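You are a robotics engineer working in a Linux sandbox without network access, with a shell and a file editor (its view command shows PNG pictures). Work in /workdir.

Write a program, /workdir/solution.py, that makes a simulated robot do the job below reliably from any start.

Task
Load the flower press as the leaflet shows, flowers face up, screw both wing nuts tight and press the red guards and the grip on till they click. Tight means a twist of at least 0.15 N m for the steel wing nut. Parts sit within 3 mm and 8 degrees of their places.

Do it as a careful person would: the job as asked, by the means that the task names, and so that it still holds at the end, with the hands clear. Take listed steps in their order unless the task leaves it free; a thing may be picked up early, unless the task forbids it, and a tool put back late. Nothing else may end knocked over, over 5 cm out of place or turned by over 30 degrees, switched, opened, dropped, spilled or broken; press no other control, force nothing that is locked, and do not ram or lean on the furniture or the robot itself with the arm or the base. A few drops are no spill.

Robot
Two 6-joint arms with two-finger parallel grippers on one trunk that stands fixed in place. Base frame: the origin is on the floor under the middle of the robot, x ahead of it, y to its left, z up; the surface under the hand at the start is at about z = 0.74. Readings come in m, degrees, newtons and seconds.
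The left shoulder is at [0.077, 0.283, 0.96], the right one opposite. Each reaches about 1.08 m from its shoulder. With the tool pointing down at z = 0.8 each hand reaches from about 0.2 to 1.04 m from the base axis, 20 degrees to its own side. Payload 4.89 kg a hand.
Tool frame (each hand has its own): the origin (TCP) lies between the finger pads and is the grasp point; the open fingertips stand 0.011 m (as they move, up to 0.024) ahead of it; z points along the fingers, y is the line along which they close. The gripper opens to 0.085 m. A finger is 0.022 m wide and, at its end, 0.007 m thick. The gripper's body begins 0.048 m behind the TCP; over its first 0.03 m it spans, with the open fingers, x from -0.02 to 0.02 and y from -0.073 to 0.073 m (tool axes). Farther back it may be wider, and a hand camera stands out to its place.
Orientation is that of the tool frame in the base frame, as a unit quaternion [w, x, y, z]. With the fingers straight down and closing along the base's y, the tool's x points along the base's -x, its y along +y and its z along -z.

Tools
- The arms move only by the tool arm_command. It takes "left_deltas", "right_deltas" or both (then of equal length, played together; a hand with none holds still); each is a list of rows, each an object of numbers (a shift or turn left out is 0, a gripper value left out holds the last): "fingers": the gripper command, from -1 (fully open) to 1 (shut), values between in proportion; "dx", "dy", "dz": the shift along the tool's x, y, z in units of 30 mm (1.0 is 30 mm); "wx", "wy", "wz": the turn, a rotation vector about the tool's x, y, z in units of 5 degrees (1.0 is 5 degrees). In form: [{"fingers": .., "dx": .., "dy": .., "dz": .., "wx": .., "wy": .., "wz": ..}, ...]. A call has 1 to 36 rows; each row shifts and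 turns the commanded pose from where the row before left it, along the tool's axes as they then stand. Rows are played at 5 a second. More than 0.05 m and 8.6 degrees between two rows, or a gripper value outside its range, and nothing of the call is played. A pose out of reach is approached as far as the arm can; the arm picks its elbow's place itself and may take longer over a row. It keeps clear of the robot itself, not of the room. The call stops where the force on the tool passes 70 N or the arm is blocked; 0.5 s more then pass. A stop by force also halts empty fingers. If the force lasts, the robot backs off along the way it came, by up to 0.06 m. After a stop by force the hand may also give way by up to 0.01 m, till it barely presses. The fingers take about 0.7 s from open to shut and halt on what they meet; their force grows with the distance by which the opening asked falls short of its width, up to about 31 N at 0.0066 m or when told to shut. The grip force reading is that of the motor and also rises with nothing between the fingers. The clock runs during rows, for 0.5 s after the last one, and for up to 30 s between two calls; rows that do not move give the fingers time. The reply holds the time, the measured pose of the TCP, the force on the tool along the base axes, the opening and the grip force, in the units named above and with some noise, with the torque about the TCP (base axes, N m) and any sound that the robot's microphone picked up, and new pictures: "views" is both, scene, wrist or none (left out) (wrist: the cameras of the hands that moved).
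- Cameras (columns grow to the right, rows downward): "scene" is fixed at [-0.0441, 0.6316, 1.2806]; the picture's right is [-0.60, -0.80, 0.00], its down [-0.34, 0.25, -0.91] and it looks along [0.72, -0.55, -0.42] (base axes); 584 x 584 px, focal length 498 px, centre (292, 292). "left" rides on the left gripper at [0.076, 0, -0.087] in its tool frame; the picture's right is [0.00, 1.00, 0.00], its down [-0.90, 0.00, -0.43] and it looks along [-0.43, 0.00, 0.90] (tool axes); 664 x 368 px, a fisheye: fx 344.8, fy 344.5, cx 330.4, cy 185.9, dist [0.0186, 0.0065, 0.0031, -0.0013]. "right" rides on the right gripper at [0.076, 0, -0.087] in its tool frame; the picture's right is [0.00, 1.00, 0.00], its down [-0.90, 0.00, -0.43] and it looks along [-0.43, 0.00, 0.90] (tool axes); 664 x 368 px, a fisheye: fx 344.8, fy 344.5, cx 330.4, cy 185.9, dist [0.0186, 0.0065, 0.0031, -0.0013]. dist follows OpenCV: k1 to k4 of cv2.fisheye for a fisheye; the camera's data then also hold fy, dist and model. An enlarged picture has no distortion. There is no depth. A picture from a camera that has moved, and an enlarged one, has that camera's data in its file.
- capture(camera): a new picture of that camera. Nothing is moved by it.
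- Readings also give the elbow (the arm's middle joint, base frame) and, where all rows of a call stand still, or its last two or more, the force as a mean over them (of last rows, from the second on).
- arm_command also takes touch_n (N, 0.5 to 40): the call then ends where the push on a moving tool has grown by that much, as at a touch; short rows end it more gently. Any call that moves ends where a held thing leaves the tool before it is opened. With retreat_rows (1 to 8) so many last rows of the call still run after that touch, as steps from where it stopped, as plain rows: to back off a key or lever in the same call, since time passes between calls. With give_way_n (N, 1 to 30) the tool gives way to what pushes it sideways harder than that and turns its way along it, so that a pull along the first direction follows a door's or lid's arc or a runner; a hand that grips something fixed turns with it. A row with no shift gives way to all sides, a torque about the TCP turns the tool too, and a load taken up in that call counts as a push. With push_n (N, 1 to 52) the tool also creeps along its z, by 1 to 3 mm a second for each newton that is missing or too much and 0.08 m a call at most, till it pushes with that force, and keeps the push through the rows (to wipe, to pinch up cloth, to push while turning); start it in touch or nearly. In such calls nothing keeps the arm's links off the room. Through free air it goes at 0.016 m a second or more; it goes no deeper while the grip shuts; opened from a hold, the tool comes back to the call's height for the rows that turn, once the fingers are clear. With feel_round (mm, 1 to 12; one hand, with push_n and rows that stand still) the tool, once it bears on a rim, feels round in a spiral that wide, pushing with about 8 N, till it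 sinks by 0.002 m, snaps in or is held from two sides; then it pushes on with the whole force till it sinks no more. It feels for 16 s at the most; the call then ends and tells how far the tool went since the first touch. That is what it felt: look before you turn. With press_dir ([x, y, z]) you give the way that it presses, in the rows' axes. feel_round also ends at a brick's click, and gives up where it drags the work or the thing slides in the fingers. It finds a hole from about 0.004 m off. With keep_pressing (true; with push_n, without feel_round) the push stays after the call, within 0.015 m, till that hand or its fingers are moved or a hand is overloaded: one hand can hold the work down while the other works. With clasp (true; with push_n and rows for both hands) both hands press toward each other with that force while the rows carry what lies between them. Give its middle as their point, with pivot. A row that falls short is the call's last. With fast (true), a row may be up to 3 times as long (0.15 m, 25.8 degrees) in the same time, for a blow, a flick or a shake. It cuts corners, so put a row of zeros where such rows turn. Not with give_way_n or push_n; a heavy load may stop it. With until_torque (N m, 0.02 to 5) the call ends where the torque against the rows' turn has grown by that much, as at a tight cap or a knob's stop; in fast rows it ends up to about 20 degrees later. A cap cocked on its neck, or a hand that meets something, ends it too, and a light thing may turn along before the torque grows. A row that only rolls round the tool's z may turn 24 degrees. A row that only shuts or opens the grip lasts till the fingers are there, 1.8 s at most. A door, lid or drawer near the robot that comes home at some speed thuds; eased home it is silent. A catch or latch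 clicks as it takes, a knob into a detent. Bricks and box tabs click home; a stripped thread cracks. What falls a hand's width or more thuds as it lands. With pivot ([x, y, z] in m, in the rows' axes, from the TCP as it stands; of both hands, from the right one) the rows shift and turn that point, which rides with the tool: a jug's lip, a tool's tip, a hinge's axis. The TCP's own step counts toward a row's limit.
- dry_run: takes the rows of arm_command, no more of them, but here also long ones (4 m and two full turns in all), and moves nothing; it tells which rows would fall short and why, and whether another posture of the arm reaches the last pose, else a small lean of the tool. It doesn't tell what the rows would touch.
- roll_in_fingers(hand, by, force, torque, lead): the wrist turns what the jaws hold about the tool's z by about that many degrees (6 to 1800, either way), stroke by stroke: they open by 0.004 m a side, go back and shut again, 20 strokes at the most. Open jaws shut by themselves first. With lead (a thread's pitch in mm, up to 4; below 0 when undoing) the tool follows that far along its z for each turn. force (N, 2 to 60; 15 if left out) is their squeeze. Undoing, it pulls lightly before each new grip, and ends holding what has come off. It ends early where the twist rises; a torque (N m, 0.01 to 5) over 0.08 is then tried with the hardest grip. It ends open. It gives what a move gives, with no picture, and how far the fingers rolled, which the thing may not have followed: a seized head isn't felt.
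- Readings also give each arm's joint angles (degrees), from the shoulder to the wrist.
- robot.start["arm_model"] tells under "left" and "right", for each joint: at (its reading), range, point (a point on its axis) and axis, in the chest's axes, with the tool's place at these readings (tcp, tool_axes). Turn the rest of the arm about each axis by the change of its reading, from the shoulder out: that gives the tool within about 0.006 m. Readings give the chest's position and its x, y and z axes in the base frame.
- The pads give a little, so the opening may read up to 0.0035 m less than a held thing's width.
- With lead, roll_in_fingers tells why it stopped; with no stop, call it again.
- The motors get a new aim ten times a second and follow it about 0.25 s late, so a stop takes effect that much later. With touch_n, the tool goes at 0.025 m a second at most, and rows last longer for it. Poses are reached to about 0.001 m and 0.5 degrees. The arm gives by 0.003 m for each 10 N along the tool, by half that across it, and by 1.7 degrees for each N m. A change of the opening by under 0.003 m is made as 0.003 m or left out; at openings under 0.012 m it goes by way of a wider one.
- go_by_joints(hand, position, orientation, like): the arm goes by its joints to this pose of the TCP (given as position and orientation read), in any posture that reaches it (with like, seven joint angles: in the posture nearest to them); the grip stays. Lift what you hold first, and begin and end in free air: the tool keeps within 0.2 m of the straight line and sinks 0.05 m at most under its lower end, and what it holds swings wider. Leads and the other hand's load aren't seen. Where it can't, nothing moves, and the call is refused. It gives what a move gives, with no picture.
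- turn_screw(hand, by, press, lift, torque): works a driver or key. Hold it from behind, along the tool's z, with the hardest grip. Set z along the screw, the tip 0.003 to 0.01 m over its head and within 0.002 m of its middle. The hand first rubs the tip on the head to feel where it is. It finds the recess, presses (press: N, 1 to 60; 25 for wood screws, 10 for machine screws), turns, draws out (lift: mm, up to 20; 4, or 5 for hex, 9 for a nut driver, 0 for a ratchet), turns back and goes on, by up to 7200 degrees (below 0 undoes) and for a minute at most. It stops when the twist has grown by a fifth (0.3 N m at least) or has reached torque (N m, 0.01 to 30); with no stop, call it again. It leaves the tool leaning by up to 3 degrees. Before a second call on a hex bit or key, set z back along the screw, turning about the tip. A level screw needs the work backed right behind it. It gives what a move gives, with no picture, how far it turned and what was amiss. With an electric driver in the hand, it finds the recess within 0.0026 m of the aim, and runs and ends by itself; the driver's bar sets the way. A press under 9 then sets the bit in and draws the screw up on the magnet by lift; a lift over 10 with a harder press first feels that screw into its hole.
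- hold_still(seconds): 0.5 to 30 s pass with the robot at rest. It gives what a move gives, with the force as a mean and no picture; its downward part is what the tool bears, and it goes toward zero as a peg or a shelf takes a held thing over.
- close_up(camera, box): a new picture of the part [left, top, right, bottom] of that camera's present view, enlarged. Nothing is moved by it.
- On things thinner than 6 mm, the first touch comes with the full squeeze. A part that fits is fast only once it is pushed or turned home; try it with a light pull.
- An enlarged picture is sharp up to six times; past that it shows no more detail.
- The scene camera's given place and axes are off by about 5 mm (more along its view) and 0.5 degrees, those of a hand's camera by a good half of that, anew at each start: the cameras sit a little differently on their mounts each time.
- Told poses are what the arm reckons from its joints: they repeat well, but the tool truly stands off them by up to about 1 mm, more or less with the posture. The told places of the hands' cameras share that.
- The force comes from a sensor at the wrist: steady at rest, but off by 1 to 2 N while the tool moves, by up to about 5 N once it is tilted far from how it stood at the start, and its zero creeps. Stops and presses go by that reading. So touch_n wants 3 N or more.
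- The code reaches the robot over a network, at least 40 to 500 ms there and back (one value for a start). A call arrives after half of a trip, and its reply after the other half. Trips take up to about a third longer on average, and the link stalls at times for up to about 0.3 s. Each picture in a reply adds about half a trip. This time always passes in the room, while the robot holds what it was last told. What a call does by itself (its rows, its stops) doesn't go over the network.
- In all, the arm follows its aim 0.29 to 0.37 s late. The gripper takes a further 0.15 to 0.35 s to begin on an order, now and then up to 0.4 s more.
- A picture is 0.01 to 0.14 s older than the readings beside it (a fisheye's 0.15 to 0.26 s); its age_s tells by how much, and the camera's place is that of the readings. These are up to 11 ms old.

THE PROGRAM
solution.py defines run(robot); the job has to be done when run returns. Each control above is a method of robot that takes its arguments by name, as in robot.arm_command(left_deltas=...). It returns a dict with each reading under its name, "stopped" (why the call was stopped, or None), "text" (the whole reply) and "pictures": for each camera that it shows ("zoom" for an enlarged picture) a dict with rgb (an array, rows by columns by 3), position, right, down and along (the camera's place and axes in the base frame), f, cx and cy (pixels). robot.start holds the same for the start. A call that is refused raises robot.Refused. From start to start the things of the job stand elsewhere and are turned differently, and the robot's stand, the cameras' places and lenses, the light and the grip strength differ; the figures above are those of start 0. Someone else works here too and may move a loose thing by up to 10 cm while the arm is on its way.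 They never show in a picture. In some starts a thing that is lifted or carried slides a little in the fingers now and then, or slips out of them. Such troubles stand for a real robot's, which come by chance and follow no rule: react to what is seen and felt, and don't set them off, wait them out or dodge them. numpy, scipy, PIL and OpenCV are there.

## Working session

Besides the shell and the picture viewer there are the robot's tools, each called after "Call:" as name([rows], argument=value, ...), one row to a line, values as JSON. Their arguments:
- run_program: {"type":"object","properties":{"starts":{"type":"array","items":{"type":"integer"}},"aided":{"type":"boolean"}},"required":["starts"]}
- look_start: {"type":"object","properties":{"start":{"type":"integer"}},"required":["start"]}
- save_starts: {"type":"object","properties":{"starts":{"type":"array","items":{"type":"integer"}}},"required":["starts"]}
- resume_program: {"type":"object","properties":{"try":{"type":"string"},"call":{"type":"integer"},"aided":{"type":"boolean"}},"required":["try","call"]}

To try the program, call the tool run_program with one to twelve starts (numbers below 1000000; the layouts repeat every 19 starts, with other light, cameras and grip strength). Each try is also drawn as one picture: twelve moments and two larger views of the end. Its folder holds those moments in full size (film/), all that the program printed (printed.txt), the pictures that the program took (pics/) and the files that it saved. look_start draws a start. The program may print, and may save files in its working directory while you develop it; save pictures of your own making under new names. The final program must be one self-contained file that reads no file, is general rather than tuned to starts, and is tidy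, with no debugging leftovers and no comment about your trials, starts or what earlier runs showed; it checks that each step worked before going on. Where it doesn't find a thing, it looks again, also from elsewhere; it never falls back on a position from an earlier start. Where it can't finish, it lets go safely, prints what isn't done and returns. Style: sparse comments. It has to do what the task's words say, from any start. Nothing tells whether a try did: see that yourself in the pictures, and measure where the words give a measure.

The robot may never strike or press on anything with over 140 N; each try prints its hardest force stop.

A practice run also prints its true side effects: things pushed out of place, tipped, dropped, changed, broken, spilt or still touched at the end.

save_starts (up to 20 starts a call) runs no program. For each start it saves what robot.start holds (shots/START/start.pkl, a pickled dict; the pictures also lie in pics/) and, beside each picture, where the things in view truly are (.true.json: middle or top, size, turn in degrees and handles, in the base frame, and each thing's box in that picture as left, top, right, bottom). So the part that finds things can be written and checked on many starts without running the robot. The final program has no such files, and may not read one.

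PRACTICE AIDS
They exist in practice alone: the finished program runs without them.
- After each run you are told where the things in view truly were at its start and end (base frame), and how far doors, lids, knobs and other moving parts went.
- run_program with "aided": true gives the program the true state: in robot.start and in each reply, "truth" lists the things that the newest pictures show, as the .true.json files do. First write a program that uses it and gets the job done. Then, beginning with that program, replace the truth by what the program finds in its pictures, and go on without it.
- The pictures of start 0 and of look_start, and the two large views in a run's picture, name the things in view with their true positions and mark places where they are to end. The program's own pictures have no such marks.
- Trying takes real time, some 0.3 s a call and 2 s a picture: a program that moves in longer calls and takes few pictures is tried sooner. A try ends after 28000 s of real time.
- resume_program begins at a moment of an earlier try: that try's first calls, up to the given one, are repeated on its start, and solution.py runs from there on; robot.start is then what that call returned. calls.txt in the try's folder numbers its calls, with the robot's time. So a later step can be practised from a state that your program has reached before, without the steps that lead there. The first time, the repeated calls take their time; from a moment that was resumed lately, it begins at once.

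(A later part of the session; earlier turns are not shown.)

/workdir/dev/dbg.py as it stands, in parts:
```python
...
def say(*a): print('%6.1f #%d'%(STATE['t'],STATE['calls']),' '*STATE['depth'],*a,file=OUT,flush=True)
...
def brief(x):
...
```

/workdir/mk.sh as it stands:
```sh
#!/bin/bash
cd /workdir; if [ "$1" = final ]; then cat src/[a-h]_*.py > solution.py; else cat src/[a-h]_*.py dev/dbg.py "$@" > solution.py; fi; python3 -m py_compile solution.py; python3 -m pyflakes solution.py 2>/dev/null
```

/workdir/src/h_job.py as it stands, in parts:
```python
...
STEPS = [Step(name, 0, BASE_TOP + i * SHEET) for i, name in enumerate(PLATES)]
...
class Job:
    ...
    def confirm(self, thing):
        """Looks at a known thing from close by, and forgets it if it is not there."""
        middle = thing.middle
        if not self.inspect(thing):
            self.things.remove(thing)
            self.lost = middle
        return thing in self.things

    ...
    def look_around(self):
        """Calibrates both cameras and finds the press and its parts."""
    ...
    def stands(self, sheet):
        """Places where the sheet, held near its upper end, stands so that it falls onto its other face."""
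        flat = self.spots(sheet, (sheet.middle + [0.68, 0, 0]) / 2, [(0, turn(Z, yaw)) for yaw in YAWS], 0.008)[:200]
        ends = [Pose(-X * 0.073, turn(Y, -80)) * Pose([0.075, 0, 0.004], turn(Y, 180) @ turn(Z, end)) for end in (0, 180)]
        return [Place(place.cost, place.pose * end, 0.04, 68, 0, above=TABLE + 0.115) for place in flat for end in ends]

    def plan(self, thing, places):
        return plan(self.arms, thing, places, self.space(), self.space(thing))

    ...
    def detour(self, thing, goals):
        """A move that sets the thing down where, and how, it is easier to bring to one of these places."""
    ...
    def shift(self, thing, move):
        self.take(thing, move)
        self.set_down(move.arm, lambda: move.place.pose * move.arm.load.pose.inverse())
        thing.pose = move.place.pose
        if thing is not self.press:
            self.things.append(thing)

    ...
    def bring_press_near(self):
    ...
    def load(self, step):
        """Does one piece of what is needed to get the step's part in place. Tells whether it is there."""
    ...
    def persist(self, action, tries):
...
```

```bash
cd /workdir; cat src/f_arm.py; cat dev/dbg.py dev/stage.py dev/p2.py dev/lib.py
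```

```text
# ---------------------------------------------------------------- one arm

SHOULDER = np.array([0.06, 0.42, 0.96])
LONGEST, ROLL_RANGE = 0.805, 163


class Trouble(Exception):
    """A step did not work; the job looks again and goes on from what it sees."""


class GiveUp(Exception):
    """The job cannot be finished."""


def lean_and_yaw(R):
    return R[:, 2], heading(-(swing(-Z, R[:, 2]).T @ R)[:, 0])


def vantage(point, distance, yaw, tilt):
    """The tool pose from which the camera sees the point just clear of the fingers."""
    R = downward(yaw, tilt)
    return Pose(point - distance * R @ CAMERA_MOUNT.R @ turn(X, 8) @ Z - R @ CAMERA_MOUNT.p, R)


class Arm:
    def __init__(self, robot, name):
        self.robot, self.name = robot, name
        self.side = 1 if name == 'left' else -1
        self.shoulder = SHOULDER * [1, self.side, 1]
        self.rest = Pose([0.5, 0.5 * self.side, 1.0], downward())
        self.lens = robot.start['pictures'][name]
        self.camera_error, self.bias = np.zeros(6), np.zeros(3)
        self.load, self.clicked = None, False
        self.read(robot.start)
        self.aim = self.pose

    def read(self, reply):
        get = lambda key: reply[f'{self.name}_{key}']
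        w, x, y, z = get('orientation')
        self.pose = Pose(get('position') + self.bias, Rotation.from_quat([x, y, z, w]).as_matrix())
        self.force, self.moment, self.opening = get('contact_force'), get('moment'), get('grip_width')
        self.clicked |= any(line.startswith('heard') and ('snap' in line or 'click' in line)
                            for line in reply.get('text', '').split('\n'))
        self.reply = reply

    @property
    def carried(self):
        return self.load.at(self.pose * self.load.pose)

    def wrist(self, pose):
        """The wrist's middle, the way out from the shoulder, and the way of the wrist's first link."""
        z = pose.R[:, 2]
        middle = pose.p - 0.242 * z
        x, y, _ = middle - self.shoulder
        azimuth = np.arctan2(y, x) + self.side * np.arcsin(min(1, 0.134 / np.hypot(x, y)))
        out = np.array([np.cos(azimuth), np.sin(azimuth), 0])
        link = (z @ out) * Z - z[2] * out
        return middle, out, link / np.sqrt(link @ link)

    def posture(self, pose):
        """How far the arm is stretched, the wrist's roll and the arm's heading at this pose."""
        middle, out, link = self.wrist(pose)
        span, (x, y, _) = middle - 0.1 * link - self.shoulder, link @ pose.R
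        return np.hypot(span @ out, span[2]), heading((-x, y)), heading(out)

    def joints(self, pose):
        """Middles of balls of 6 cm radius that cover the wrist and the forearm's end."""
        middle, out, link = self.wrist(pose)
        bend = middle - 0.1 * link
        forearm = bend + 0.127 * self.side * np.cross(Z, out)
        return np.array([middle + 0.07 * pose.R[:, 2], middle, bend, (bend + forearm) / 2, forearm,
                         forearm - 0.1 * out, forearm - 0.2 * out])

    def cloud(self):
        hand = [self.pose(box(*b)) for b in gripper_boxes(self.opening)]
        return np.vstack(hand + [joint + 0.06 * unit(box(*[(-1, 0, 1)] * 3)) for joint in self.joints(self.pose)])

    def strain(self, pose, reserve=0.0):
        """The cost of standing at this pose; infinite where the arm cannot."""
        (stretch, roll, _), across = self.posture(pose), -pose.p[1] * self.side
        if not 0.25 < stretch < LONGEST - reserve or abs(roll) > ROLL_RANGE or across > 0.22:
            return np.inf
        return 10 * max(0, stretch - 0.76) + abs(roll) / 400 + 2 * max(0, across)

    def drawn_in(self, pose):
        stretch, _, azimuth = self.posture(pose)
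        return pose.shifted(turn(Z, azimuth) @ X * 1.1 * min(0, LONGEST + 0.005 - stretch))

    def path(self, start, goal, step=0.04, degrees=8):
        """Poses along a straight line, turning the way that the wrist's range allows."""
        ends = []
        for pose in (start, goal):
            lean, yaw = lean_and_yaw(pose.R)
            _, roll, azimuth = self.posture(pose)
            ends.append((lean, azimuth - roll + wrap(yaw - azimuth + roll)))
        (lean0, yaw0), (lean1, yaw1) = ends
        leaning = angle(lean0, lean1)
        spin = np.hypot(leaning, abs(yaw1 - yaw0) + leaning * angle(lean0, -Z) / 100)
        count = int(np.ceil(max(np.linalg.norm(goal.p - start.p) / step, spin / degrees, 1e-6)))
        return [Pose(start.p + t * (goal.p - start.p),
                     swing(-Z, turn(np.cross(lean0, lean1), t * leaning) @ lean0) @ downward(yaw0 + t * (yaw1 - yaw0)))
                for t in np.arange(1, count + 1) / count]

    def follow(self, poses, opening=None, still=1, **options):
        """Plays the poses as rows. Tells whether the arm stopped early."""
        rows, first, poses = [], self.aim, list(poses)
        poses += poses[-1:] * still
        for a, b in zip([self.aim] + poses, poses):
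            d = a.inverse() * b
            values = np.concatenate([d.p / 0.03, np.degrees(Rotation.from_matrix(d.R).as_rotvec()) / 5])
            rows.append(dict(zip(('dx', 'dy', 'dz', 'wx', 'wy', 'wz'), np.round(values, 6).tolist())))
        if opening is not None:
            rows[0]['fingers'] = float(np.clip(1 - 2 * opening / 0.085, -1, 1))
        for i in range(0, len(rows), 36):
            self.read(self.robot.arm_command(**{self.name + '_deltas': rows[i:i + 36]}, **options))
            if self.reply['stopped']:
                break
        stopped = bool(self.reply['stopped'])
        self.aim = self.pose if stopped or 'push_n' in options else poses[-1]
        if stopped and 'touch_n' in options:
            near = min(poses, key=lambda pose: np.linalg.norm(pose.p - self.pose.p))
            way = unit(poses[-1].p - first.p)
            self.aim = near.shifted(way * (way @ (self.pose.p - near.p)))
        if self.load and ('left the tool' in str(self.reply['stopped']) or self.opening < 0.004):
            raise Trouble(f'the {self.load.name} slipped out')
        return stopped

    def move(self, goal):
        return self.follow(self.path(self.aim, goal))

    def feel(self, goal, newtons=4, slow=0.012):
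        """Goes toward the goal, the last part slowly. Tells whether it touched something."""
        way = goal.p - self.aim.p
        near = goal.shifted(-unit(way) * min(slow, np.linalg.norm(way)))
        return self.follow(self.path(self.aim, near, 0.005) + self.path(near, goal, 0.0015), touch_n=newtons)

    def push(self, newtons, poses=None, **options):
        """Presses straight down, at rest or along these poses."""
        down = (self.aim.R.T @ -Z).tolist()
        return self.follow(poses or [self.aim] * 5, push_n=newtons, press_dir=down, **options)

    def turning(self, degrees, about, step=5):
        """Poses of a clockwise turn about the upright through this point."""
        turns = np.linspace(0, degrees, int(np.ceil(abs(degrees) / step)) + 1)[1:]
        return [Pose(about, turn(-Z, t)) * Pose(-about) * self.aim for t in turns]

    def settle(self, goal):
        """Moves to the goal and corrects what the arm misses it by."""
        for tolerance in (0.45, 0.55, 0.65, 0.75, 0.85, 1.5):
            if self.move(goal):
                break
            spin = np.degrees(Rotation.from_matrix(goal.R.T @ self.pose.R).as_rotvec())
            shift = self.pose.p - goal.p
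            shifted = max(np.hypot(*shift[:2]), abs(shift[2]) / 1.5) > tolerance * MM
            turned = max(abs(spin[2]) * 2, np.hypot(*spin[:2])) > tolerance
            if not (shifted or turned):
                return
            self.aim = Pose(self.pose.p if shifted else goal.p, self.pose.R if turned else goal.R)
        raise Trouble(f'the {self.name} hand does not come to its place')

    def grip(self, opening):
        self.load = None
        self.follow([self.aim], opening, still=0)
        return self.opening

    def look(self, at=None, width=1.0):
        """An enlarged picture about this point, some width metres across."""
        centre, half = np.array([332.0, 184.0]), 184
        camera = self.pose * CAMERA_MOUNT
        if at is not None:
            lens = View(dict(self.lens, position=camera.p, **dict(zip(('right', 'down', 'along'), camera.R.T))), self.camera_error)
            half = int(np.clip(lens.f * width / 2 / np.linalg.norm(at - camera.p), 56, 184))
            centre = np.clip(lens.project(at), half, [664 - half, 368 - half]).round()
        reply = self.robot.close_up(camera=self.name, box=[int(v) for v in (*(centre - half), *(centre + half))])
        picture = reply['pictures']['zoom']
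        offset = picture['position'] - camera.p
        self.bias, self.pose, self.aim = self.bias + offset, self.pose.shifted(offset), self.aim.shifted(offset)
        return prepare(View(picture, self.camera_error, self.pose, self.opening))


import pickle,time,sys,traceback,inspect as _inspect
LOG=[]; OUT=open('log.txt','w'); STATE=dict(t=0,calls=0,depth=0); FITS=[]
np.set_printoptions(precision=2,suppress=True,linewidth=250)
def say(*a): print('%6.1f #%d'%(STATE['t'],STATE['calls']),' '*STATE['depth'],*a,file=OUT,flush=True)
def ps(p): return '(%.1f %.1f %.1f y%.1f t%.1f)'%(*(p.p*1000),heading(p.R[:,0]),angle(p.R[:,2],Z))
def tp(p): return '(%.1f %.1f %.1f y%.0f t%.1f)'%(*(p.p*1000),lean_and_yaw(p.R)[1],angle(p.R[:,2],-Z))
def brief(x):
    if isinstance(x,Thing): return '%s%s q%.2f'%(x.name,ps(x.pose),x.quality)
    if isinstance(x,Pose): return ps(x)
    if isinstance(x,Arm): return x.name
    if isinstance(x,Move): return 'Move[%s c%.1f d%.1f drop%d to%s]'%(x.arm.name,x.cost,x.grasp.depth,x.drop,ps(x.place.pose))
    if isinstance(x,Step): return '%s@%d,%.0f'%x
    if isinstance(x,View): return 'v%d'%x.n
    if isinstance(x,(list,tuple)): return '['+','.join(map(brief,x))+']' if len(x)<9 else '[%d]'%len(x)
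    if isinstance(x,float): return '%.3f'%x
    return '' if callable(x) else str(x)
class Spy:
    def __init__(s,r): s.r=r; s.start=r.start; s.Refused=r.Refused
    def __getattr__(s,n):
        def f(**k):
            r=getattr(s.r,n)(**k); STATE['calls']+=1; STATE['t']=r.get('time',STATE['t']); STATE['truth']=r.get('truth',None)
            extra=[l[:150] for l in r['text'].split('\n') if l and not l.startswith(('left','right','chest','time','truth'))] if n=='arm_command' else []
            STATE['snaps']=STATE.get('snaps',0)+sum('snap' in l or 'click' in l for l in r['text'].split('\n') if l.startswith('heard'))
            if extra or 'push_n' in k or 'until_torque' in k:
                h='left' if 'left_deltas' in k else 'right'
                say('.',h[0],{a:b for a,b in k.items() if 'deltas' not in a and a!='press_dir'},np.round(np.array(r[h+'_position'])*1e3,1),'F',r[h+'_contact_force'],'M',r[h+'_moment'],'w',r[h+'_grip_width'],*extra)
            return r
        return f
_look=Arm.look
def _dlook(self,*a,**k):
    v=_look(self,*a,**k); v.n=len(LOG)
    LOG.append(dict(position=v.told.p,right=v.told.R[:,0],down=v.told.R[:,1],along=v.told.R[:,2],f=v.f,cx=v.centre[0],cy=v.centre[1],
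        enc=cv2.imencode('.jpg',v.rgb,[1,94,cv2.IMWRITE_JPEG_SAMPLING_FACTOR,cv2.IMWRITE_JPEG_SAMPLING_FACTOR_444])[1],tag=sys._getframe(1).f_code.co_name,hand=self.name,tool=(v.tool.p,v.tool.R),opening=v.opening,error=self.camera_error.copy(),time=self.reply['time'],truth=STATE.get('truth')))
    return v
Arm.look=_dlook
def _mark(name):
    f=globals()[name]
    def g(shape,start,views,*a,**k):
        r=f(shape,start,views,*a,**k); who=sys._getframe(1).f_code.co_name
        if who not in('best_of','<listcomp>','calibrate') and sys._getframe(2).f_code.co_name not in('find_boards','find_small'):
            p0=start if name=='fit' else start[0][0]; m=shape.middle
            say('~',who,name,brief(views),'q%.2f'%r[1],'d',(r[0](m)-p0(m))*1e3,'rot',np.degrees(Rotation.from_matrix(r[0].R@p0.R.T).as_rotvec()).round(1))
            for v in views: FITS.append((v.n,who,r[1],r[0](outline(shape,r[0],v)[0])))
        return r
    globals()[name]=g
_mark('fit'); _mark('best_of')
def _wrap(cls,name,enter=True):
    f=getattr(cls,name)
    def g(self,*a,**k):
        if enter: say('>',name,*map(brief,a))
        STATE['depth']+=1
        try: r=f(self,*a,**k)
        except Exception as e:
            STATE['depth']-=1; say('!',name,repr(e)); raise
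        STATE['depth']-=1
        if name=='take': say('= took',brief(a[1].arm.load),'tool',tp(a[1].arm.pose),'w',a[1].arm.opening)
        elif name=='release': say('= release',brief(r),'rel',ps(STATE['job'].press.pose.inverse()*r.pose),'tool',tp(a[0].pose))
        elif name=='calibrate': say('= cal',a[0].camera_error)
        elif name in('look_around','search'): say('= things',*['\n      '+brief(t) for t in self.known()] if name=='look_around' else '','missing',dict(self.missing()))
        elif name=='see_press': say('= press',ps(self.press.pose))
        elif name=='inspect': say('= inspect',r,brief(a[0]))
        elif r is not None or not enter: say('=',name,brief(r))
        return r
    setattr(cls,name,g)
for n in('look_around','search','look_for_lost','calibrate','clear_round','drag','take','set_down','put_on','recover','load','tighten','press_home','withdraw'): _wrap(Job,n)
for n in('inspect','see_part','see_press','release','detour','nearer_press','hemmed_in'): _wrap(Job,n,False)
_init=Job.__init__
def _dinit(self,robot): _init(self,robot); STATE['job']=self
Job.__init__=_dinit
_run=run
def run(robot):
    t0=time.time()
    try: _run(Spy(robot))
    except Exception: traceback.print_exc(); say(traceback.format_exc())
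    finally:
        pickle.dump(LOG,open('log.pkl','wb')); pickle.dump(FITS,open('fits.pkl','wb'))
        print('END t=%.0f calls=%d pics=%d real=%.0f mem=%d left=%d snaps=%d'%(STATE['t'],STATE['calls'],len(LOG),time.time()-t0,__import__('resource').getrusage(0).ru_maxrss//1024,len(STATE['job'].todo),STATE.get('snaps',0)))


def _staged(self):
    self.persist(lambda _: self.look_around() or True, 2)
    near=lambda name: min((t for t in self.things if t.name==name),key=lambda t:apart(t.middle,(.68,0)))
    def attempt(f):
        try: f()
        except Trouble as e: say('STAGE trouble',e); self.recover()
    def flip():
        t=near('pink'); self.confirm(t); m=self.turning_over(t)
        if m: self.shift(t,m)
    def pull(name):
        t=near(name); self.confirm(t); self.drag(t); self.look_for_lost()
    attempt(flip)
    attempt(lambda:pull('divider'))
    attempt(lambda:pull('washer'))
    for step in STEPS[:2]:
        self.persist(lambda _: self.load(step), 12); self.todo.remove(step)
Job.do=_staged
exec(open('/workdir/dev/lib.py').read())
def job(s):
    j=setup(s); del j.V; o=[]; rng=np.random.default_rng(s)
    t=[t for t in j.things if t.name=='pink'][0]
    for case in range(3):
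        t0=time.time()
        if case:
            P=j.spots(t,j.press.middle,[(0,turn(Z,rng.uniform(0,360)))],.003)[:30]
            if not P: o.append('nospot'); continue
            t.pose=P[rng.integers(len(P))].pose
        o.append('| (%.2f %.2f %.0f)'%(*t.pose.p[:2],heading(t.pose.R[:,0])))
        for k in range(2):
            G=j.stands(t); m=j.plan(t,G)
            if m: o.append('flip '+desc(m,t)); break
            m=j.detour(t,G); o.append('detour '+desc(m,t))
            if not m: break
            t.pose=m.place.pose
        o.append('%.0fs'%(time.time()-t0))
    print(s,*o,flush=True)
if __name__=='__main__': mp.Pool(2).map(job,list(map(int,sys.argv[1:])) or range(19),1)
exec(open('/workdir/dev/common.py').read())
import multiprocessing as mp, re
cv2.setNumThreads(1); np.set_printoptions(precision=3,suppress=True,linewidth=200)
O=pickle.load(open('/workdir/data/all.pkl','rb'))
NEED={'divider':5,'washer':2,'nut':2,'guard':2,'blank':0}
def things_of(s):
    out,err=O[s]; T=[]
    for o in sorted(out,key=lambda o:-o['q']):
        if sum(t.name==o['name'] for t in T)<NEED.get(o['name'],1): T.append(Thing(o['kind'],Pose(o['p'],o['R']),o['name'],o['q']))
    return T,err
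class Fake:
    start={'pictures':{'left':{},'right':{}}}
    for n,y in (('left',.5),('right',-.5)): start.update({n+'_orientation':[0,0,1,0],n+'_position':[.5,y,1.],n+'_contact_force':[0]*3,n+'_moment':[0]*3,n+'_grip_width':.085})
def views(run,ns):
    L=pickle.load(open(f'/workdir/runs/{run}/log.pkl','rb')); out=[]
    for n in ns:
        p=L[n]; p['rgb']=cv2.imdecode(p['enc'],1); e=[q for q in L if q['hand']==p['hand']][-1]['error']
        v=prepare(View(p,e,Pose(*p['tool']),p['opening'])); v.n=n; v.pic=p; out.append(v)
    return out
def setup(s,V=None):
    T,err=things_of(s); V=V or [v for v in loadf(f'/workdir/data/{s}.pkl',err) if v.tag=='survey']
    j=Job(Fake); j.press=[t for t in T if t.kind=='base'][0]; j.things=[t for t in T if t.kind!='base']
    j.press.pose=Pose([*j.press.pose.p[:2],.74],turn(Z,heading(j.press.pose.R[:,0])))
    for t in j.things:
        tr=min(truth(s),key=lambda r:apart(r['centre'],t.middle))
        if t.kind in ('nut','guard','grip'):
            a=t.pose.R[:,2]; R=swing(a,Z if t.kind=='guard' else without(a,Z))@t.pose.R
            if t.kind=='nut': R=swing(R[:,0],without(R[:,0],Z))@R
            t.pose=Pose([*t.middle[:2],.74+{'nut':.0072,'guard':.008,'grip':.014}[t.kind]],R)*Pose(-t.shape.middle)
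        else:
            if tr['tilt']<1: t.pose=Pose(t.pose.p,swing(t.pose.R[:,2],Z)@t.pose.R)
            t.pose=t.pose.shifted(Z*max(tr['centre'][2]-t.middle[2],.74-t.cloud()[:,2].min()))
    j.ground.survey(V,T); j.V=V
    return j
def mosaic(g,V,rows=(110,345),cols=(0,467),k=1.5):
    acc=np.zeros(g.grid.shape,float); n=np.zeros(g.grid.shape[:2])+1e-6
    for v in V:
        m=sees(v,g.grid); acc+=from_above(v,v.rgb,g.grid)*m[...,None]; n+=m
    im=(acc/n[...,None]).astype(np.uint8); im2=im.copy()
    im2[g.height==g.RAIL]=(255,0,255); im2[g.height==g.LUMP]=(0,0,255); im2[~g.inside]//=2
    return [cv2.resize(np.ascontiguousarray(i.transpose(1,0,2)[::-1,::-1][slice(*rows),slice(*cols)]),None,fx=k,fy=k) for i in (im,im2)]
def desc(m,t):
    if not m: return 'None'
    tool=t.pose*m.grasp.held.inverse(); T=m.place.pose*m.grasp.held.inverse()
    return '%s%.1f/%.0f>%.0f%s'%(m.arm.name[0],m.cost,angle(tool.R[:,2],-Z),angle(T.R[:,2],-Z),'d%d'%m.drop if m.drop>11 else '')
```

```bash
cd /workdir; cat src/e_find.py
```

```text
# ---------------------------------------------------------------- finding things

BINS = 12


def gradients(image):
    """Edge strength (0 to 1, soft shadows left out) and the direction across the edge."""
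    gx, gy = (cv2.Sobel(image, cv2.CV_32F, dx, 1 - dx, scale=1 / 8) for dx in (1, 0))
    product = lambda a, b: cv2.transform(a * b, np.full((1, 3), 3.0)) - 8 / 9 * (a @ np.ones(3, 'f')) * (b @ np.ones(3, 'f'))
    along, across = product(gx, gx) - product(gy, gy), 2 * product(gx, gy)
    strength = np.hypot(along, across) ** 0.5
    strength = np.maximum(strength - 0.7 * cv2.GaussianBlur(strength, (0, 0), 2.5), 0)
    return strength ** 2 / (strength ** 2 + 4), np.arctan2(across, along) / 2


def facing(direction, radians):
    """Near 1 where the direction is within some 15 degrees of this one."""
    square = np.cos(direction - np.float32(radians)) ** 2
    fourth = square * square
    return fourth * fourth * fourth


def edge_channels(view):
    """Maps of about 1 mm a pixel that tell how near an edge of each direction is, and their scale."""
    if view.channels is None:
        scale = min(1, (view.pose.p[2] - TABLE) / MM / view.f)
        strength, direction = gradients(cv2.resize(view.smooth, None, fx=scale, fy=scale, interpolation=cv2.INTER_AREA))
        maps = [cv2.dilate(strength * facing(direction, k * np.pi / BINS), np.ones((3, 3))) for k in range(BINS)]
        view.channels = np.uint8(255 * cv2.GaussianBlur(np.stack(maps, -1), (0, 0), 1.0) + 0.5), scale
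    return view.channels


def sees(view, points):
    return ~lookup(view.hidden, view.project(points), True)


def showing(views, points, most=4):
    shares = [(sees(view, points).mean() / (1 + np.linalg.norm(view.pose.p - points.mean(0))), view) for view in views]
    return [view for share, view in sorted(shares, key=lambda s: -s[0])[:most] if share > 0.3]


def from_above(view, image, grid):
    return cv2.remap(image, view.project(grid).astype(np.float32), None, cv2.INTER_LINEAR)


def level_grid(centre, reach, z, step):
    steps = np.arange(-reach, reach + step / 2, step)
    return np.stack(np.broadcast_arrays(centre[0] + steps[None], centre[1] + steps[:, None], z), -1)


def in_work_area(points):
    return (points[..., 0] > 0.4) & (points[..., 0] < 1.1) & (np.abs(points[..., 1]) < 0.68)


def peaks(score, size, floor, most):
    rows, columns = np.nonzero((score == cv2.dilate(score, np.ones((size, size)))) & (score > floor))
    return sorted(zip(rows, columns), key=lambda at: -score[at])[:most]


def oblongs(view, size, z):
    """Scores and poses of the outlines of about this length and width that the view shows on this level."""
    step, middle = 1.5 * MM, view.on_level(np.array(view.hidden.shape[::-1]) / 2, z)
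    grid = level_grid(middle, min(0.27, 0.8 * np.linalg.norm(middle - view.pose.p)), z, step)
    seen = cv2.erode(sees(view, grid).astype(np.float32), np.ones((5, 5)))
    strength, direction = gradients(from_above(view, cv2.GaussianBlur(view.smooth, (0, 0), view.f / 800), grid))
    n = len(grid)
    best, best_yaw = np.zeros((n, n), np.float32), np.zeros((n, n))
    for yaw in range(0, 180, 3):
        rotation = cv2.getRotationMatrix2D(((n - 1) / 2, (n - 1) / 2), yaw, 1)
        score = 1
        for axis, order, slack, power in ((0, 1, 3, 1 / 3), (1, -1, 7, 1 / 6)):
            response = strength * facing(direction, np.radians(yaw + 90 - 90 * axis)) * seen + 0.12 * (1 - seen)
            response = cv2.dilate(cv2.warpAffine(response, rotation, (n, n)), np.ones((3, 1)[::order]))
            response = cv2.blur(response, (int(0.85 * size[axis] / step) | 1, 1)[::order])
            response = 0.8 * cv2.dilate(response, np.ones((slack, 1)[::order])) + 0.2 * response + 1e-3
            half = round(size[1 - axis] / 2 / step)
            score = score * cv2.pow(np.roll(response, half, axis) * np.roll(response, -half, axis), power)
        score = cv2.warpAffine(score, rotation, (n, n), flags=cv2.INTER_LINEAR | cv2.WARP_INVERSE_MAP)
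        best_yaw[score > best] = yaw
        best = np.maximum(best, score)
    return [(best[at], Pose(grid[at], turn(Z, best_yaw[at]))) for at in peaks(best * seen * in_work_area(grid), 17, 0.4, 10)]


def lumps(views, grid, known):
    """Places of the grid where edges of all directions gather, outside the known things."""
    total, count = np.zeros(grid.shape[:2], np.float32), 0.3
    for view in views:
        channels, scale = edge_channels(view)
        blocked = view.hidden | covered(view, [piece for thing in known for piece in thing.pieces()], 4 / scale)
        clear = cv2.resize(np.float32(~blocked), channels.shape[1::-1])[..., None]
        pooled = cv2.GaussianBlur(channels * clear / 255, (0, 0), 7)
        roundness = cv2.resize(np.exp(np.log(pooled + 1e-3).mean(2)), view.hidden.shape[::-1])
        seen = sees(view, grid)
        total, count = total + from_above(view, roundness, grid) * seen, count + seen
    score = cv2.GaussianBlur(np.float32(total / count), (0, 0), 1.5) * in_work_area(grid)
    return [grid[at] for at in peaks(score, 11, 0.09, 200)]


def search(shape, pose, views, spread, rounds, frame=None, count=400):
    """The pose within the spread (mm and degrees along and about the part's axes) whose outline meets most edges."""
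    random, spread, score = np.random.default_rng(0), np.array(spread, float), 0.0
    for _ in range(rounds):
        pivot, inner = pivot_of(shape, pose, frame)
        steps = random.uniform(-1, 1, (count, 6)) * spread * (np.arange(count) > 0)[:, None]
        turns = pivot.R @ Rotation.from_rotvec(np.radians(steps[:, 3:])).as_matrix()
        places = pivot(steps[:, :3] * MM)
        total, weight = np.zeros(count), 15.0
        for view in views:
            points, normals = outline(shape, pose, view, 50)
            channels, scale = edge_channels(view)
            pixels = view.project(inner(points) @ turns.transpose(0, 2, 1) + places[:, None]) * scale + scale / 2
            x, y = np.moveaxis(np.clip(pixels, 0, np.array(channels.shape[1::-1]) - 1).astype(int), -1, 0)
            bins = np.round(np.arctan2(normals[:, 1], normals[:, 0]) / np.pi * BINS).astype(int) % BINS
            total += channels[y, x, bins].sum(1) / 255
            weight += len(points)
        k = total.argmax()
        pose, score, spread = Pose(places[k], turns[k]) * inner, total[k] / weight, spread / 2
    return pose, score


def best_of(shape, guesses, views, finalists=3, frame=None):
    """The best pose near any of these (pose, spread) guesses, and its quality from 0 to 1. The first is always tried."""
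    rough = [search(shape, pose, views, spread, 1, frame) + (np.array(spread),) for pose, spread in guesses]
    results = []
    for pose, _, spread in rough[:1] + sorted(rough[1:], key=lambda r: -r[1])[:finalists - 1]:
        pose, score = search(shape, pose, views, spread * 0.6, 2, frame)
        pose, share = fit(shape, pose, views, np.minimum(spread, (2, 2, 2, 8, 8, 8)), (2, 1.2, 0.8, 0.6), frame)
        results.append((pose, (score + share) / 2))
    return max(results, key=lambda r: r[1])


def calibrate(things, views):
    """Finds how one hand's camera truly sits, together with the poses of these things."""
    first, step = [thing.pose for thing in things], np.zeros(6 + 6 * len(things))
    pairs = [(thing, view) for thing in things for view in views if sees(view, thing.pose(thing.shape.points)).mean() > 0.4]

    def apply(step):
        views[0].error[:] = step[:6] * (3, 3, 6, 0.5, 0.5, 0.5)
        for view in views:
            view.correct()
        for thing, pose, own in zip(things, first, step[6:].reshape(-1, 6)):
            thing.pose = pose.nudged(8 * own)

    found = [(edge_marks(t.shape, best_of(t.shape, [(t.pose, (18, 14, 8, 3, 2, 2))], [v])[0], v, 1.5 * MM), t, v) for t, v in pairs]
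    for reach in np.array((20, 8, 4, 2.5, 1.5, 1, 0.6)) * MM:
        if reach < 3 * MM:
            found = [(edge_marks(t.shape, t.pose, v, reach), t, v) for t, v in pairs]
        found = [entry for entry in found if entry[0]]
        errors = lambda s: apply(s) or np.concatenate([misfit(m, t.pose, v) for m, t, v in found]) / (0.35 * reach)
        step = improve(errors, np.concatenate([m[3] for m, _, _ in found]), step)
        apply(step)
    return np.percentile([agreement(thing.shape, thing.pose, [view]) for thing, view in pairs], 25)


def tint(rgb):
    """Log red over green, log blue over green, and log green."""
    logs = np.log(rgb.astype(np.float32) + 8)
    return np.stack([logs[..., 0] - logs[..., 1], logs[..., 2] - logs[..., 1], logs[..., 1]], -1)


def wood(view):
    tints = tint(view.rgb[::6, ::6][~view.hidden[::6, ::6]])
    likely = tints[(np.abs(tints[:, 0] - 0.15) < 0.13) & (np.abs(tints[:, 1] + 0.32) < 0.17) & (tints[:, 2] > 4.6)]
    return np.median(np.vstack([likely] + [(0.12, -0.28, 5.2)] * 200), 0)


FLOWERS = {'pink': (-0.21, -0.69, -0.55), 'yellow': (-0.14, -0.25, -1.39),
           'blue': (-1.35, -1.01, -0.48), 'purple': (-0.85, -1.2, -0.58)}


def flower_on(sheet, views):
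    """The colour of the flower on a sheet's upper face and the end that it points to, or None."""
    points = box(range(-46, 47), range(-16, 17), (4,))
    along, marks = [], []
    for view in views:
        seen = points[sees(view, sheet.pose(points))]
        if len(seen) > len(points) / 3:
            logs = np.log(from_above(view, view.rgb, sheet.pose(seen)[None])[0].astype(float) + 8)
            along.append(seen[:, 0])
            marks.append(logs - np.median(logs[logs.sum(1) >= np.median(logs.sum(1))], 0))
    if not marks:
        return None
    along, marks = np.concatenate(along), np.vstack(marks)
    leaves = (marks[:, 1] - np.maximum(marks[:, 0], marks[:, 2]) > 0.12) & (marks[:, 1] < -0.15)
    petals = (marks.min(1) < -0.4) & ~leaves & (np.ptp(marks, axis=1) > 0.25)
    if min(leaves.mean(), petals.mean()) < 0.015:
        return None
    colour = np.median(marks[petals], 0)
    return min(FLOWERS, key=lambda name: angle(colour, FLOWERS[name])), np.sign(along[petals].mean() - along[leaves].mean())


def identify(thing, views):
    """Whether the thing has the colours of its kind. A sheet gets its name, and its x toward the flower."""
    tints = []
    for view in views:
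        inside = covered(view, [thing.pose(piece) for piece in thing.shape.pieces]) & ~view.hidden
        inside = cv2.erode(inside.view(np.uint8), np.ones((3, 3))) > 0
        if inside.sum() > 20:
            tints.append(np.median(tint(view.rgb[inside][::3]), 0) - wood(view))
    if not tints:
        return False
    (red, blue, light), bluest, yellowest = np.median(tints, 0), np.max(tints, 0)[1], np.min(tints, 0)[1]
    green, darkest = red < -0.3 and blue < 0.22, light < -0.9 and blue > -0.18
    if thing.kind == 'sheet' and not green:
        plain = 'divider' if red > 0.02 and yellowest < -0.1 else 'blank' if blue > 0.15 or red < -0.04 else None
        name, end = flower_on(thing, views) or (plain, 1)
        if not name:
            return False
        thing.name, thing.pose = name, thing.pose * Pose(R=turn(Z, 180 * (end < 0)))
    return {'sheet': not (green or darkest), 'base': red > 0.15 and light < -0.55, 'top': green, 'guard': red > 0.55,
            'nut': red < 0.04 and bluest > 0.1, 'washer': -0.15 < red < 0.55 and yellowest < -0.6,
            'grip': abs(red) < 0.17 and -0.4 < blue < 0.05}[thing.kind]


def lying(yaw):
    return turn(Z, yaw) @ turn(X, 90)


YAWS = range(0, 360, 30)
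RESTS = {
    'washer': [(np.eye(3), (8, 8, 6, 40, 40, 0))] + [(lying(yaw), (8, 6, 8, 15, 15, 0)) for yaw in YAWS[:6]],
    'nut': [(lying(yaw) @ turn(X, 8), (8, 4, 8, 20, 15, 15)) for yaw in YAWS] + [(turn(Z, yaw), (8, 8, 4, 5, 5, 15)) for yaw in YAWS[:6]],
    'guard': [(R, (7, 7, 3, 2, 2, 0)) for R in (np.eye(3), turn(X, 180))] + [(lying(yaw), (7, 4, 7, 5, 15, 0)) for yaw in YAWS],
    'grip': [(lying(yaw), (10, 4, 13, 15, 15, 0)) for yaw in YAWS] + [(R, (10, 10, 6, 5, 5, 0)) for R in (np.eye(3), turn(X, 180))],
}
SURE = {'sheet': 0.6, 'top': 0.6, 'base': 0.5, 'washer': 0.5, 'nut': 0.52, 'guard': 0.45, 'grip': 0.47}


def examine(thing, views, thorough=False):
    """Takes the thing's pose anew from views of about its place. Tells whether it is there."""
    shape = thing.shape
    if thing.kind in BOARDS:
        guesses = [(thing.pose, (8, 8, 3, 1, 1, 4) if thing.kind == 'base' else (8, 5, 8, roll, roll / 2, 3)) for roll in (4, 24)]
        if thorough and thing.kind != 'base':
            level = Pose(thing.middle, turn(Z, heading(thing.pose.R[:, 0])))
            leans = [turn(X, s * roll) for s in (-1, 1) for roll in (38, 55, 72)] + [turn(Y, pitch) for pitch in (-22, 22)]
            guesses += [(level * Pose(R=R) * Pose(-shape.middle), (10, 9, 9, 11, 8, 3)) for R in leans]
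    else:
        guesses = [(thing.pose, (3, 3, 3, 8, 8, 8 * (thing.kind == 'nut')))]
        guesses += [(Pose(thing.middle, R) * Pose(-shape.middle), spread) for R, spread in RESTS[thing.kind]]
    thing.pose, thing.quality = best_of(shape, guesses, views, 4 + 3 * thorough + 2 * (thing.kind == 'grip'))
    thing.pose = thing.pose.shifted(Z * max(0, TABLE - thing.pose(shape.points)[:, 2].min()))
    if thing.kind == 'washer' and thing.pose.R[2, 2] < 0:
        thing.pose = thing.pose * Pose(2 * shape.middle, turn(X, 180))
    return thing.quality > SURE[thing.kind] and identify(thing, views)


def distinct(things):
    kept = []
    for thing in sorted(things, key=lambda thing: -thing.quality):
        if not any(np.linalg.norm(other.middle - thing.middle) < min(0.02, thing.shape.size[0]) for other in kept):
            kept.append(thing)
    return kept


def coincide(thing, other):
    """Whether the two would take up the same room."""
    if thing.kind in BOARDS and other.kind not in BOARDS:
        return False
    inside = np.abs(other.pose.inverse()(thing.middle) - other.shape.middle) < other.shape.size / 2 + 0.001
    return inside.all() or thing.kind == other.kind and thing.name == other.name and np.linalg.norm(thing.middle - other.middle) < 0.012


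def holes_show(board, views):
    face_on = [view for view in views if unit(view.pose.p - board.middle) @ board.pose.R[:, 2] > 0.4]
    return agreement(Shape(board.shape.rims), board.pose, face_on) > 0.35


def find_boards(kinds, views, levels, thorough=False):
    """The boards of these kinds that the views show with their upper faces about on these levels."""
    sizes = {kind: tuple(SHAPES['base' if kind == 'base' else 'sheet'].size) for kind in kinds}
    outlines = {size: [o for view, z, share in itertools.product(views, levels, (1, 0.7)[:1 + thorough])
                       for o in oblongs(view, (size[0], share * size[1]), z)] for size in set(sizes.values())}
    things = []
    for kind in kinds:
        drop = Z * (SHAPES[kind].size[2] if kind != 'top' else 0.005)
        for thing in distinct(Thing(kind, pose.shifted(-drop), quality=score) for score, pose in outlines[sizes[kind]]):
            seeing = showing(views, thing.pose(thing.shape.points))
            if (thorough or identify(thing, seeing[:1])) and examine(thing, seeing, thorough):
                things += [thing] * (not thorough or holes_show(thing, seeing))
    return distinct(things)


def find_press(press, parts, views):
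    """The press's pose, by the outline of whatever lies on top of it."""
    board = ([press] + [part for part in parts if part.kind in BOARDS])[-1]
    z = TABLE + board.shape.size[2] + (0 if board is press else board.pose.p[2])
    found = [press.pose] + [pose for view in views for _, pose in oblongs(view, board.shape.size, z)]
    yaw = heading(press.pose.R[:, 0])
    guesses = [(Pose([*pose.p[:2], TABLE], turn(Z, yaw + wrap(heading(pose.R[:, 0]) - yaw, 180))), (7, 5, 0.5, 0, 0, 4))
               for pose in found if apart(pose.p, press.pose.p) < 0.25]
    return best_of(press.shape, guesses, views, 6)[0]


def find_small(kinds, views, spots):
    things = []
    for spot, kind in itertools.product(spots, kinds):
        thing = Thing(kind, Pose(spot + Z * 0.005 * (kind == 'grip') - SHAPES[kind].middle))
        seeing = showing(views, spot + box((-15, 15), (-15, 15), (0,)), 3)
        if seeing and examine(thing, seeing):
            things.append(thing)
    return distinct(things)


class Ground:
    """A map of the table: where it is bare, how high rails and unknown lumps are, and what stands behind the work."""
    STEP, RAIL, LUMP = 3 * MM, 8 * MM, 19 * MM

    def __init__(self):
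        self.grid = level_grid((0.75, 0), 0.7, TABLE + 0.004, self.STEP)
        self.height = np.zeros(self.grid.shape[:2])
        self.inside = self.table = np.zeros(self.height.shape, bool)
        self.front, self.walls = 0, np.zeros((0, 3))

    def cells(self, points):
        return (np.asarray(points)[..., :2] - self.grid[0, 0, :2]) / self.STEP

    def fill(self, points, margin=0):
        mask = np.zeros(self.height.shape, np.uint8)
        cv2.fillConvexPoly(mask, cv2.convexHull(np.round(self.cells(points)).astype(np.int32)), 1)
        return ndimage.maximum_filter(mask, 2 * margin + 1) > 0

    def survey(self, views, things):
        edges, foreign, count = (np.zeros(self.height.shape) for _ in range(3))
        for view in views:
            blocked = view.hidden | covered(view, [piece for thing in things for piece in thing.pieces()], view.f / 60)
            seen = ~lookup(blocked, view.project(self.grid), True)
            edges += seen * from_above(view, cv2.dilate(gradients(view.smooth)[0], np.ones((5, 5))), self.grid)
            foreign += seen * (np.abs(tint(from_above(view, view.rgb, self.grid)) - wood(view))[..., :2].max(2) > 0.13)
            count += seen
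        solid = lambda mask, size: ndimage.binary_opening(ndimage.binary_closing(mask, np.ones((3, 3))), np.ones((size, size)))
        rough, foreign = solid(edges > 0.4 * count, 4), foreign > 0.7 * count
        self.height = np.where(rough & solid(foreign, 4), self.LUMP, self.RAIL * rough)
        for thing in things:
            self.account_for(thing)
        patches = ndimage.label(self.height)[0]
        self.height[(np.bincount(patches.ravel())[patches] < 50) & (self.height < self.LUMP)] = 0

        cloud, foreign = np.vstack([thing.cloud() for thing in things]), solid(foreign, 11)
        self.front, among = cloud[:, 0].min(), self.fill(cloud)
        self.inside = self.fill(box(*np.stack([cloud.min(0), cloud.max(0)], 1)) / MM) & ~foreign | among
        self.table = among | (ndimage.distance_transform_edt(~among) * self.STEP < 0.22) & ~ndimage.maximum_filter(foreign, 7)
        tall = foreign & ~among & (self.grid[..., 0] > np.median([thing.middle[0] for thing in things]) + 0.1)
        rise = 3 * ndimage.distance_transform_edt(tall) * self.STEP
        self.walls = (self.grid + Z * rise[..., None])[::3, ::3][(tall & (rise < 0.25))[::3, ::3]]

    def account_for(self, thing):
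        """Takes a known thing out of the map. Under one that lies raised there may be rails, and shadow round it."""
        raised = thing.kind in ('sheet', 'top', 'washer') and thing.middle[2] - TABLE > thing.shape.middle[2] + 0.003
        self.height[self.fill(thing.cloud(), 5) & (self.height > self.RAIL) & (raised and thing.kind != 'washer')] = self.RAIL
        self.height[self.fill(thing.cloud())] = self.RAIL * raised

    def exposure(self, point):
        """The cost of handling a thing so near the table's front that it could fall off."""
        return 20 * max(0, self.front + 0.09 - point[0])

    def points(self, height):
        return self.grid[(self.height == height) & self.inside] * [1, 1, 0] + Z * (TABLE + height)

    def bareness(self, things):
        """For each cell, how far the table is bare around it."""
        taken = (self.height > 0) | ~self.inside
        for thing in things:
            taken |= self.fill(thing.cloud())
        return ndimage.distance_transform_edt(~taken) * self.STEP
```

```bash
cd /workdir; cat > dev/stage.py <<'E'


def _staged(self):
    self.persist(lambda _: self.look_around() or True, 2)
    def flip(_):
        t=[t for t in self.things if t.name=='pink'][0]; self.confirm(t); G=self.stands(t); m=self.plan(t,G)
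        say('STAGE',brief(m))
        self.shift(t,m or self.detour(t,G))
        return bool(m)
    self.bring_press_near()
    self.persist(flip,3)
    for step in STEPS[:2]:
        self.persist(lambda _: self.load(step), 12); self.todo.remove(step)
Job.do=_staged
E
./mk.sh dev/stage.py
```

```text
(no output)
```

Call:
run_program(starts=[3,4,10], aided=true)

```text
start 3: the program ran to its end; ended at 159 s after 66 calls; force stops 0; side effects: none; picture: runs/046_start3/film.png
truly, at the start (base frame, m): flower press base middle [0.682, 0.045, 0.79], turned 84.0 degrees; corrugated divider middle [0.694, 0.183, 0.752], turned 6.0 degrees; flower blotter middle [0.673, -0.314, 0.752], turned 1.0 degrees; corrugated divider middle [0.68, 0.262, 0.752], turned 1.0 degrees; flower blotter middle [0.704, -0.162, 0.752], turned 1.0 degrees; corrugated divider middle [0.752, 0.338, 0.749], turned 4.0 degrees; flower blotter middle [0.698, -0.23, 0.752], turned 4.0 degrees; corrugated divider middle [0.68, 0.41, 0.752], turned -1.0 degrees; flower blotter middle [0.684, -0.406, 0.752], turned 15.0 degrees; corrugated divider middle [0.676, 0.533, 0.748], turned 7.0 degrees; flower press top middle [0.804, 0.042, 0.746], turned 94.0 degrees; thick washer middle [0.544, 0.401, 0.75], turned -92.0 degrees; thick washer middle [0.51, 0.483, 0.742], turned -92.0 degrees; steel wing nut middle [0.61, 0.019, 0.747], turned -62.0 degrees; steel wing nut middle [0.559, -0.168, 0.747], turned -34.0 degrees; stud guard middle [0.576, 0.277, 0.748], turned -76.0 degrees
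truly, at the end (base frame, m): flower press base middle [0.682, 0.045, 0.79], turned 84.0 degrees; corrugated divider middle [0.694, 0.183, 0.752], turned 6.0 degrees; flower blotter middle [0.673, -0.314, 0.752], turned 1.0 degrees; corrugated divider middle [0.68, 0.262, 0.752], turned 1.0 degrees; flower blotter middle [0.704, -0.162, 0.752], turned 1.0 degrees; corrugated divider middle [0.752, 0.338, 0.749], turned 4.0 degrees; flower blotter middle [0.698, -0.23, 0.752], turned 4.0 degrees; corrugated divider middle [0.68, 0.41, 0.752], turned -1.0 degrees; flower blotter middle [0.684, -0.406, 0.752], turned 15.0 degrees; corrugated divider middle [0.676, 0.533, 0.748], turned 7.0 degrees; flower press top middle [0.804, 0.042, 0.746], turned 94.0 degrees; thick washer middle [0.544, 0.401, 0.75], turned -92.0 degrees; thick washer middle [0.51, 0.483, 0.742], turned -92.0 degrees; steel wing nut middle [0.61, 0.019, 0.747], turned -62.0 degrees; steel wing nut middle [0.559, -0.168, 0.747], turned -34.0 degrees; stud guard middle [0.576, 0.277, 0.748], turned -76.0 degrees
Traceback (most recent call last):
  File "solution.py", line 1866, in run
    try: _run(Spy(robot))
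         ~~~~^^^^^^^^^^^^
  File "solution.py", line 1785, in run
    job.do()
    ~~~~~~^^
  File "solution.py", line 1881, in _staged
    self.persist(flip,3)
    ~~~~~~~~~~~~^^^^^^^^
  File "solution.py", line 1760, in persist
    if action(attempt):
       ~~~~~~^^^^^^^^^
  File "solution.py", line 1878, in flip
    self.shift(t,m or self.detour(t,G))
    ~~~~~~~~~~^^^^^^^^^^^^^^^^^^^^^^^^^
  File "solution.py", line 1544, in shift
    self.take(thing, move)
    ~~~~~~~~~^^^^^^^^^^^^^
  File "solution.py", line 1845, in g
    try: r=f(self,*a,**k)
           ~^^^^^^^^^^^^^
  File "solution.py", line 1495, in take
    arm, hold, grasp = move.arm, HOLDS[thing.kind], move.grasp
                       ^^^^^^^^
AttributeError: 'NoneType' object has no attribute 'arm'
END t=159 calls=66 pics=32 real=199 mem=315 left=17 snaps=0

start 4: the program ran to its end; ended at 636 s after 244 calls; force stops 0; side effects: none; picture: runs/046_start4/film.png
truly, at the start (base frame, m): flower press base middle [0.84, -0.022, 0.79], turned 22.0 degrees; corrugated divider middle [0.85, 0.082, 0.752], turned 6.0 degrees; flower blotter middle [0.845, -0.412, 0.752], turned -4.0 degrees; corrugated divider middle [0.844, 0.153, 0.752], turned -1.0 degrees; flower blotter middle [0.842, -0.267, 0.752], turned 1.0 degrees; corrugated divider middle [0.841, 0.239, 0.752], turned -1.0 degrees; flower blotter middle [0.822, -0.338, 0.752], turned 2.0 degrees; corrugated divider middle [0.83, 0.31, 0.752], turned -1.0 degrees; flower blotter middle [0.819, -0.485, 0.752], turned 0.0 degrees; corrugated divider middle [0.921, 0.424, 0.748], turned -3.0 degrees; flower press top middle [0.805, -0.194, 0.756], turned -6.0 degrees; thick washer middle [0.676, 0.311, 0.742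], turned -89.0 degrees; thick washer middle [0.661, 0.366, 0.742], turned -90.0 degrees; steel wing nut middle [0.753, -0.12, 0.747], turned -142.0 degrees; steel wing nut middle [0.713, -0.377, 0.747], turned 80.0 degrees; stud guard middle [0.845, -0.132, 0.748], turned 58.0 degrees
truly, at the end (base frame, m): flower press base middle [0.801, -0.012, 0.79], turned -23.0 degrees; corrugated divider middle [0.801, -0.013, 0.758], turned -24.0 degrees; flower blotter middle [0.802, -0.012, 0.762], turned -23.0 degrees; corrugated divider middle [0.844, 0.153, 0.752], turned -1.0 degrees; flower blotter middle [0.842, -0.267, 0.752], turned 1.0 degrees; corrugated divider middle [0.841, 0.239, 0.752], turned -1.0 degrees; flower blotter middle [0.822, -0.338, 0.752], turned 2.0 degrees; corrugated divider middle [0.83, 0.31, 0.752], turned -1.0 degrees; flower blotter middle [0.819, -0.485, 0.752], turned 0.0 degrees; corrugated divider middle [0.921, 0.424, 0.748], turned -3.0 degrees; flower press top middle [0.805, -0.194, 0.756], turned -6.0 degrees; thick washer middle [0.676, 0.311, 0.742], turned -89.0 degrees; thick washer middle [0.661, 0.366, 0.742], turned -90.0 degrees; steel wing nut middle [0.753, -0.12, 0.747], turned -142.0 degrees; steel wing nut middle [0.713, -0.377, 0.747], turned 80.0 degrees; stud guard middle [0.845, -0.132, 0.748], turned 58.0 degrees
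Trying again: something is in the way of the fingers at the pink.
Trying again: something is in the way of the fingers at the pink.
Trying again: something is in the way of the fingers at the divider.
Trying again: the blank is not where it was.
END t=636 calls=244 pics=92 real=779 mem=315 left=15 snaps=0

start 10: the program ran to its end; ended at 485 s after 199 calls; force stops 0; side effects: none; picture: runs/046_start10/film.png
truly, at the start (base frame, m): flower press base middle [0.896, 0.042, 0.79], turned 155.0 degrees; corrugated divider middle [0.952, 0.208, 0.742], turned 2.0 degrees; flower blotter middle [0.825, -0.261, 0.752], turned 1.0 degrees; corrugated divider middle [0.728, 0.208, 0.748], turned -4.0 degrees; flower blotter middle [0.838, -0.12, 0.752], turned 2.0 degrees; corrugated divider middle [0.812, 0.371, 0.752], turned -2.0 degrees; flower blotter middle [0.91, -0.197, 0.749], turned 0.0 degrees; corrugated divider middle [0.847, 0.442, 0.752], turned 2.0 degrees; flower blotter middle [0.886, -0.371, 0.75], turned -9.0 degrees; corrugated divider middle [0.837, 0.514, 0.752], turned -6.0 degrees; flower press top middle [0.883, -0.06, 0.755], turned -180.0 degrees; thick washer middle [0.668, 0.355, 0.742], turned -104.0 degrees; thick washer middle [0.695, 0.5, 0.75], turned -90.0 degrees; steel wing nut middle [0.689, -0.267, 0.747], turned -164.0 degrees; steel wing nut middle [0.751, -0.415, 0.747], turned -69.0 degrees; stud guard middle [0.845, 0.18, 0.748], turned 170.0 degrees
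truly, at the end (base frame, m): flower press base middle [0.815, 0.054, 0.79], turned -160.0 degrees; corrugated divider middle [0.952, 0.208, 0.742], turned 2.0 degrees; flower blotter middle [0.815, 0.055, 0.762], turned 20.0 degrees; corrugated divider middle [0.815, 0.055, 0.758], turned 20.0 degrees; flower blotter middle [0.838, -0.12, 0.752], turned 2.0 degrees; corrugated divider middle [0.812, 0.371, 0.752], turned -2.0 degrees; flower blotter middle [0.91, -0.197, 0.749], turned 0.0 degrees; corrugated divider middle [0.847, 0.442, 0.752], turned 2.0 degrees; flower blotter middle [0.886, -0.371, 0.75], turned -9.0 degrees; corrugated divider middle [0.837, 0.514, 0.752], turned -6.0 degrees; flower press top middle [0.883, -0.06, 0.755], turned -180.0 degrees; thick washer middle [0.668, 0.355, 0.742], turned -104.0 degrees; thick washer middle [0.695, 0.5, 0.75], turned -90.0 degrees; steel wing nut middle [0.689, -0.267, 0.747], turned -164.0 degrees; steel wing nut middle [0.751, -0.415, 0.747], turned -69.0 degrees; stud guard middle [0.845, 0.18, 0.748], turned 170.0 degrees
END t=485 calls=199 pics=73 real=570 mem=311 left=15 snaps=0
```

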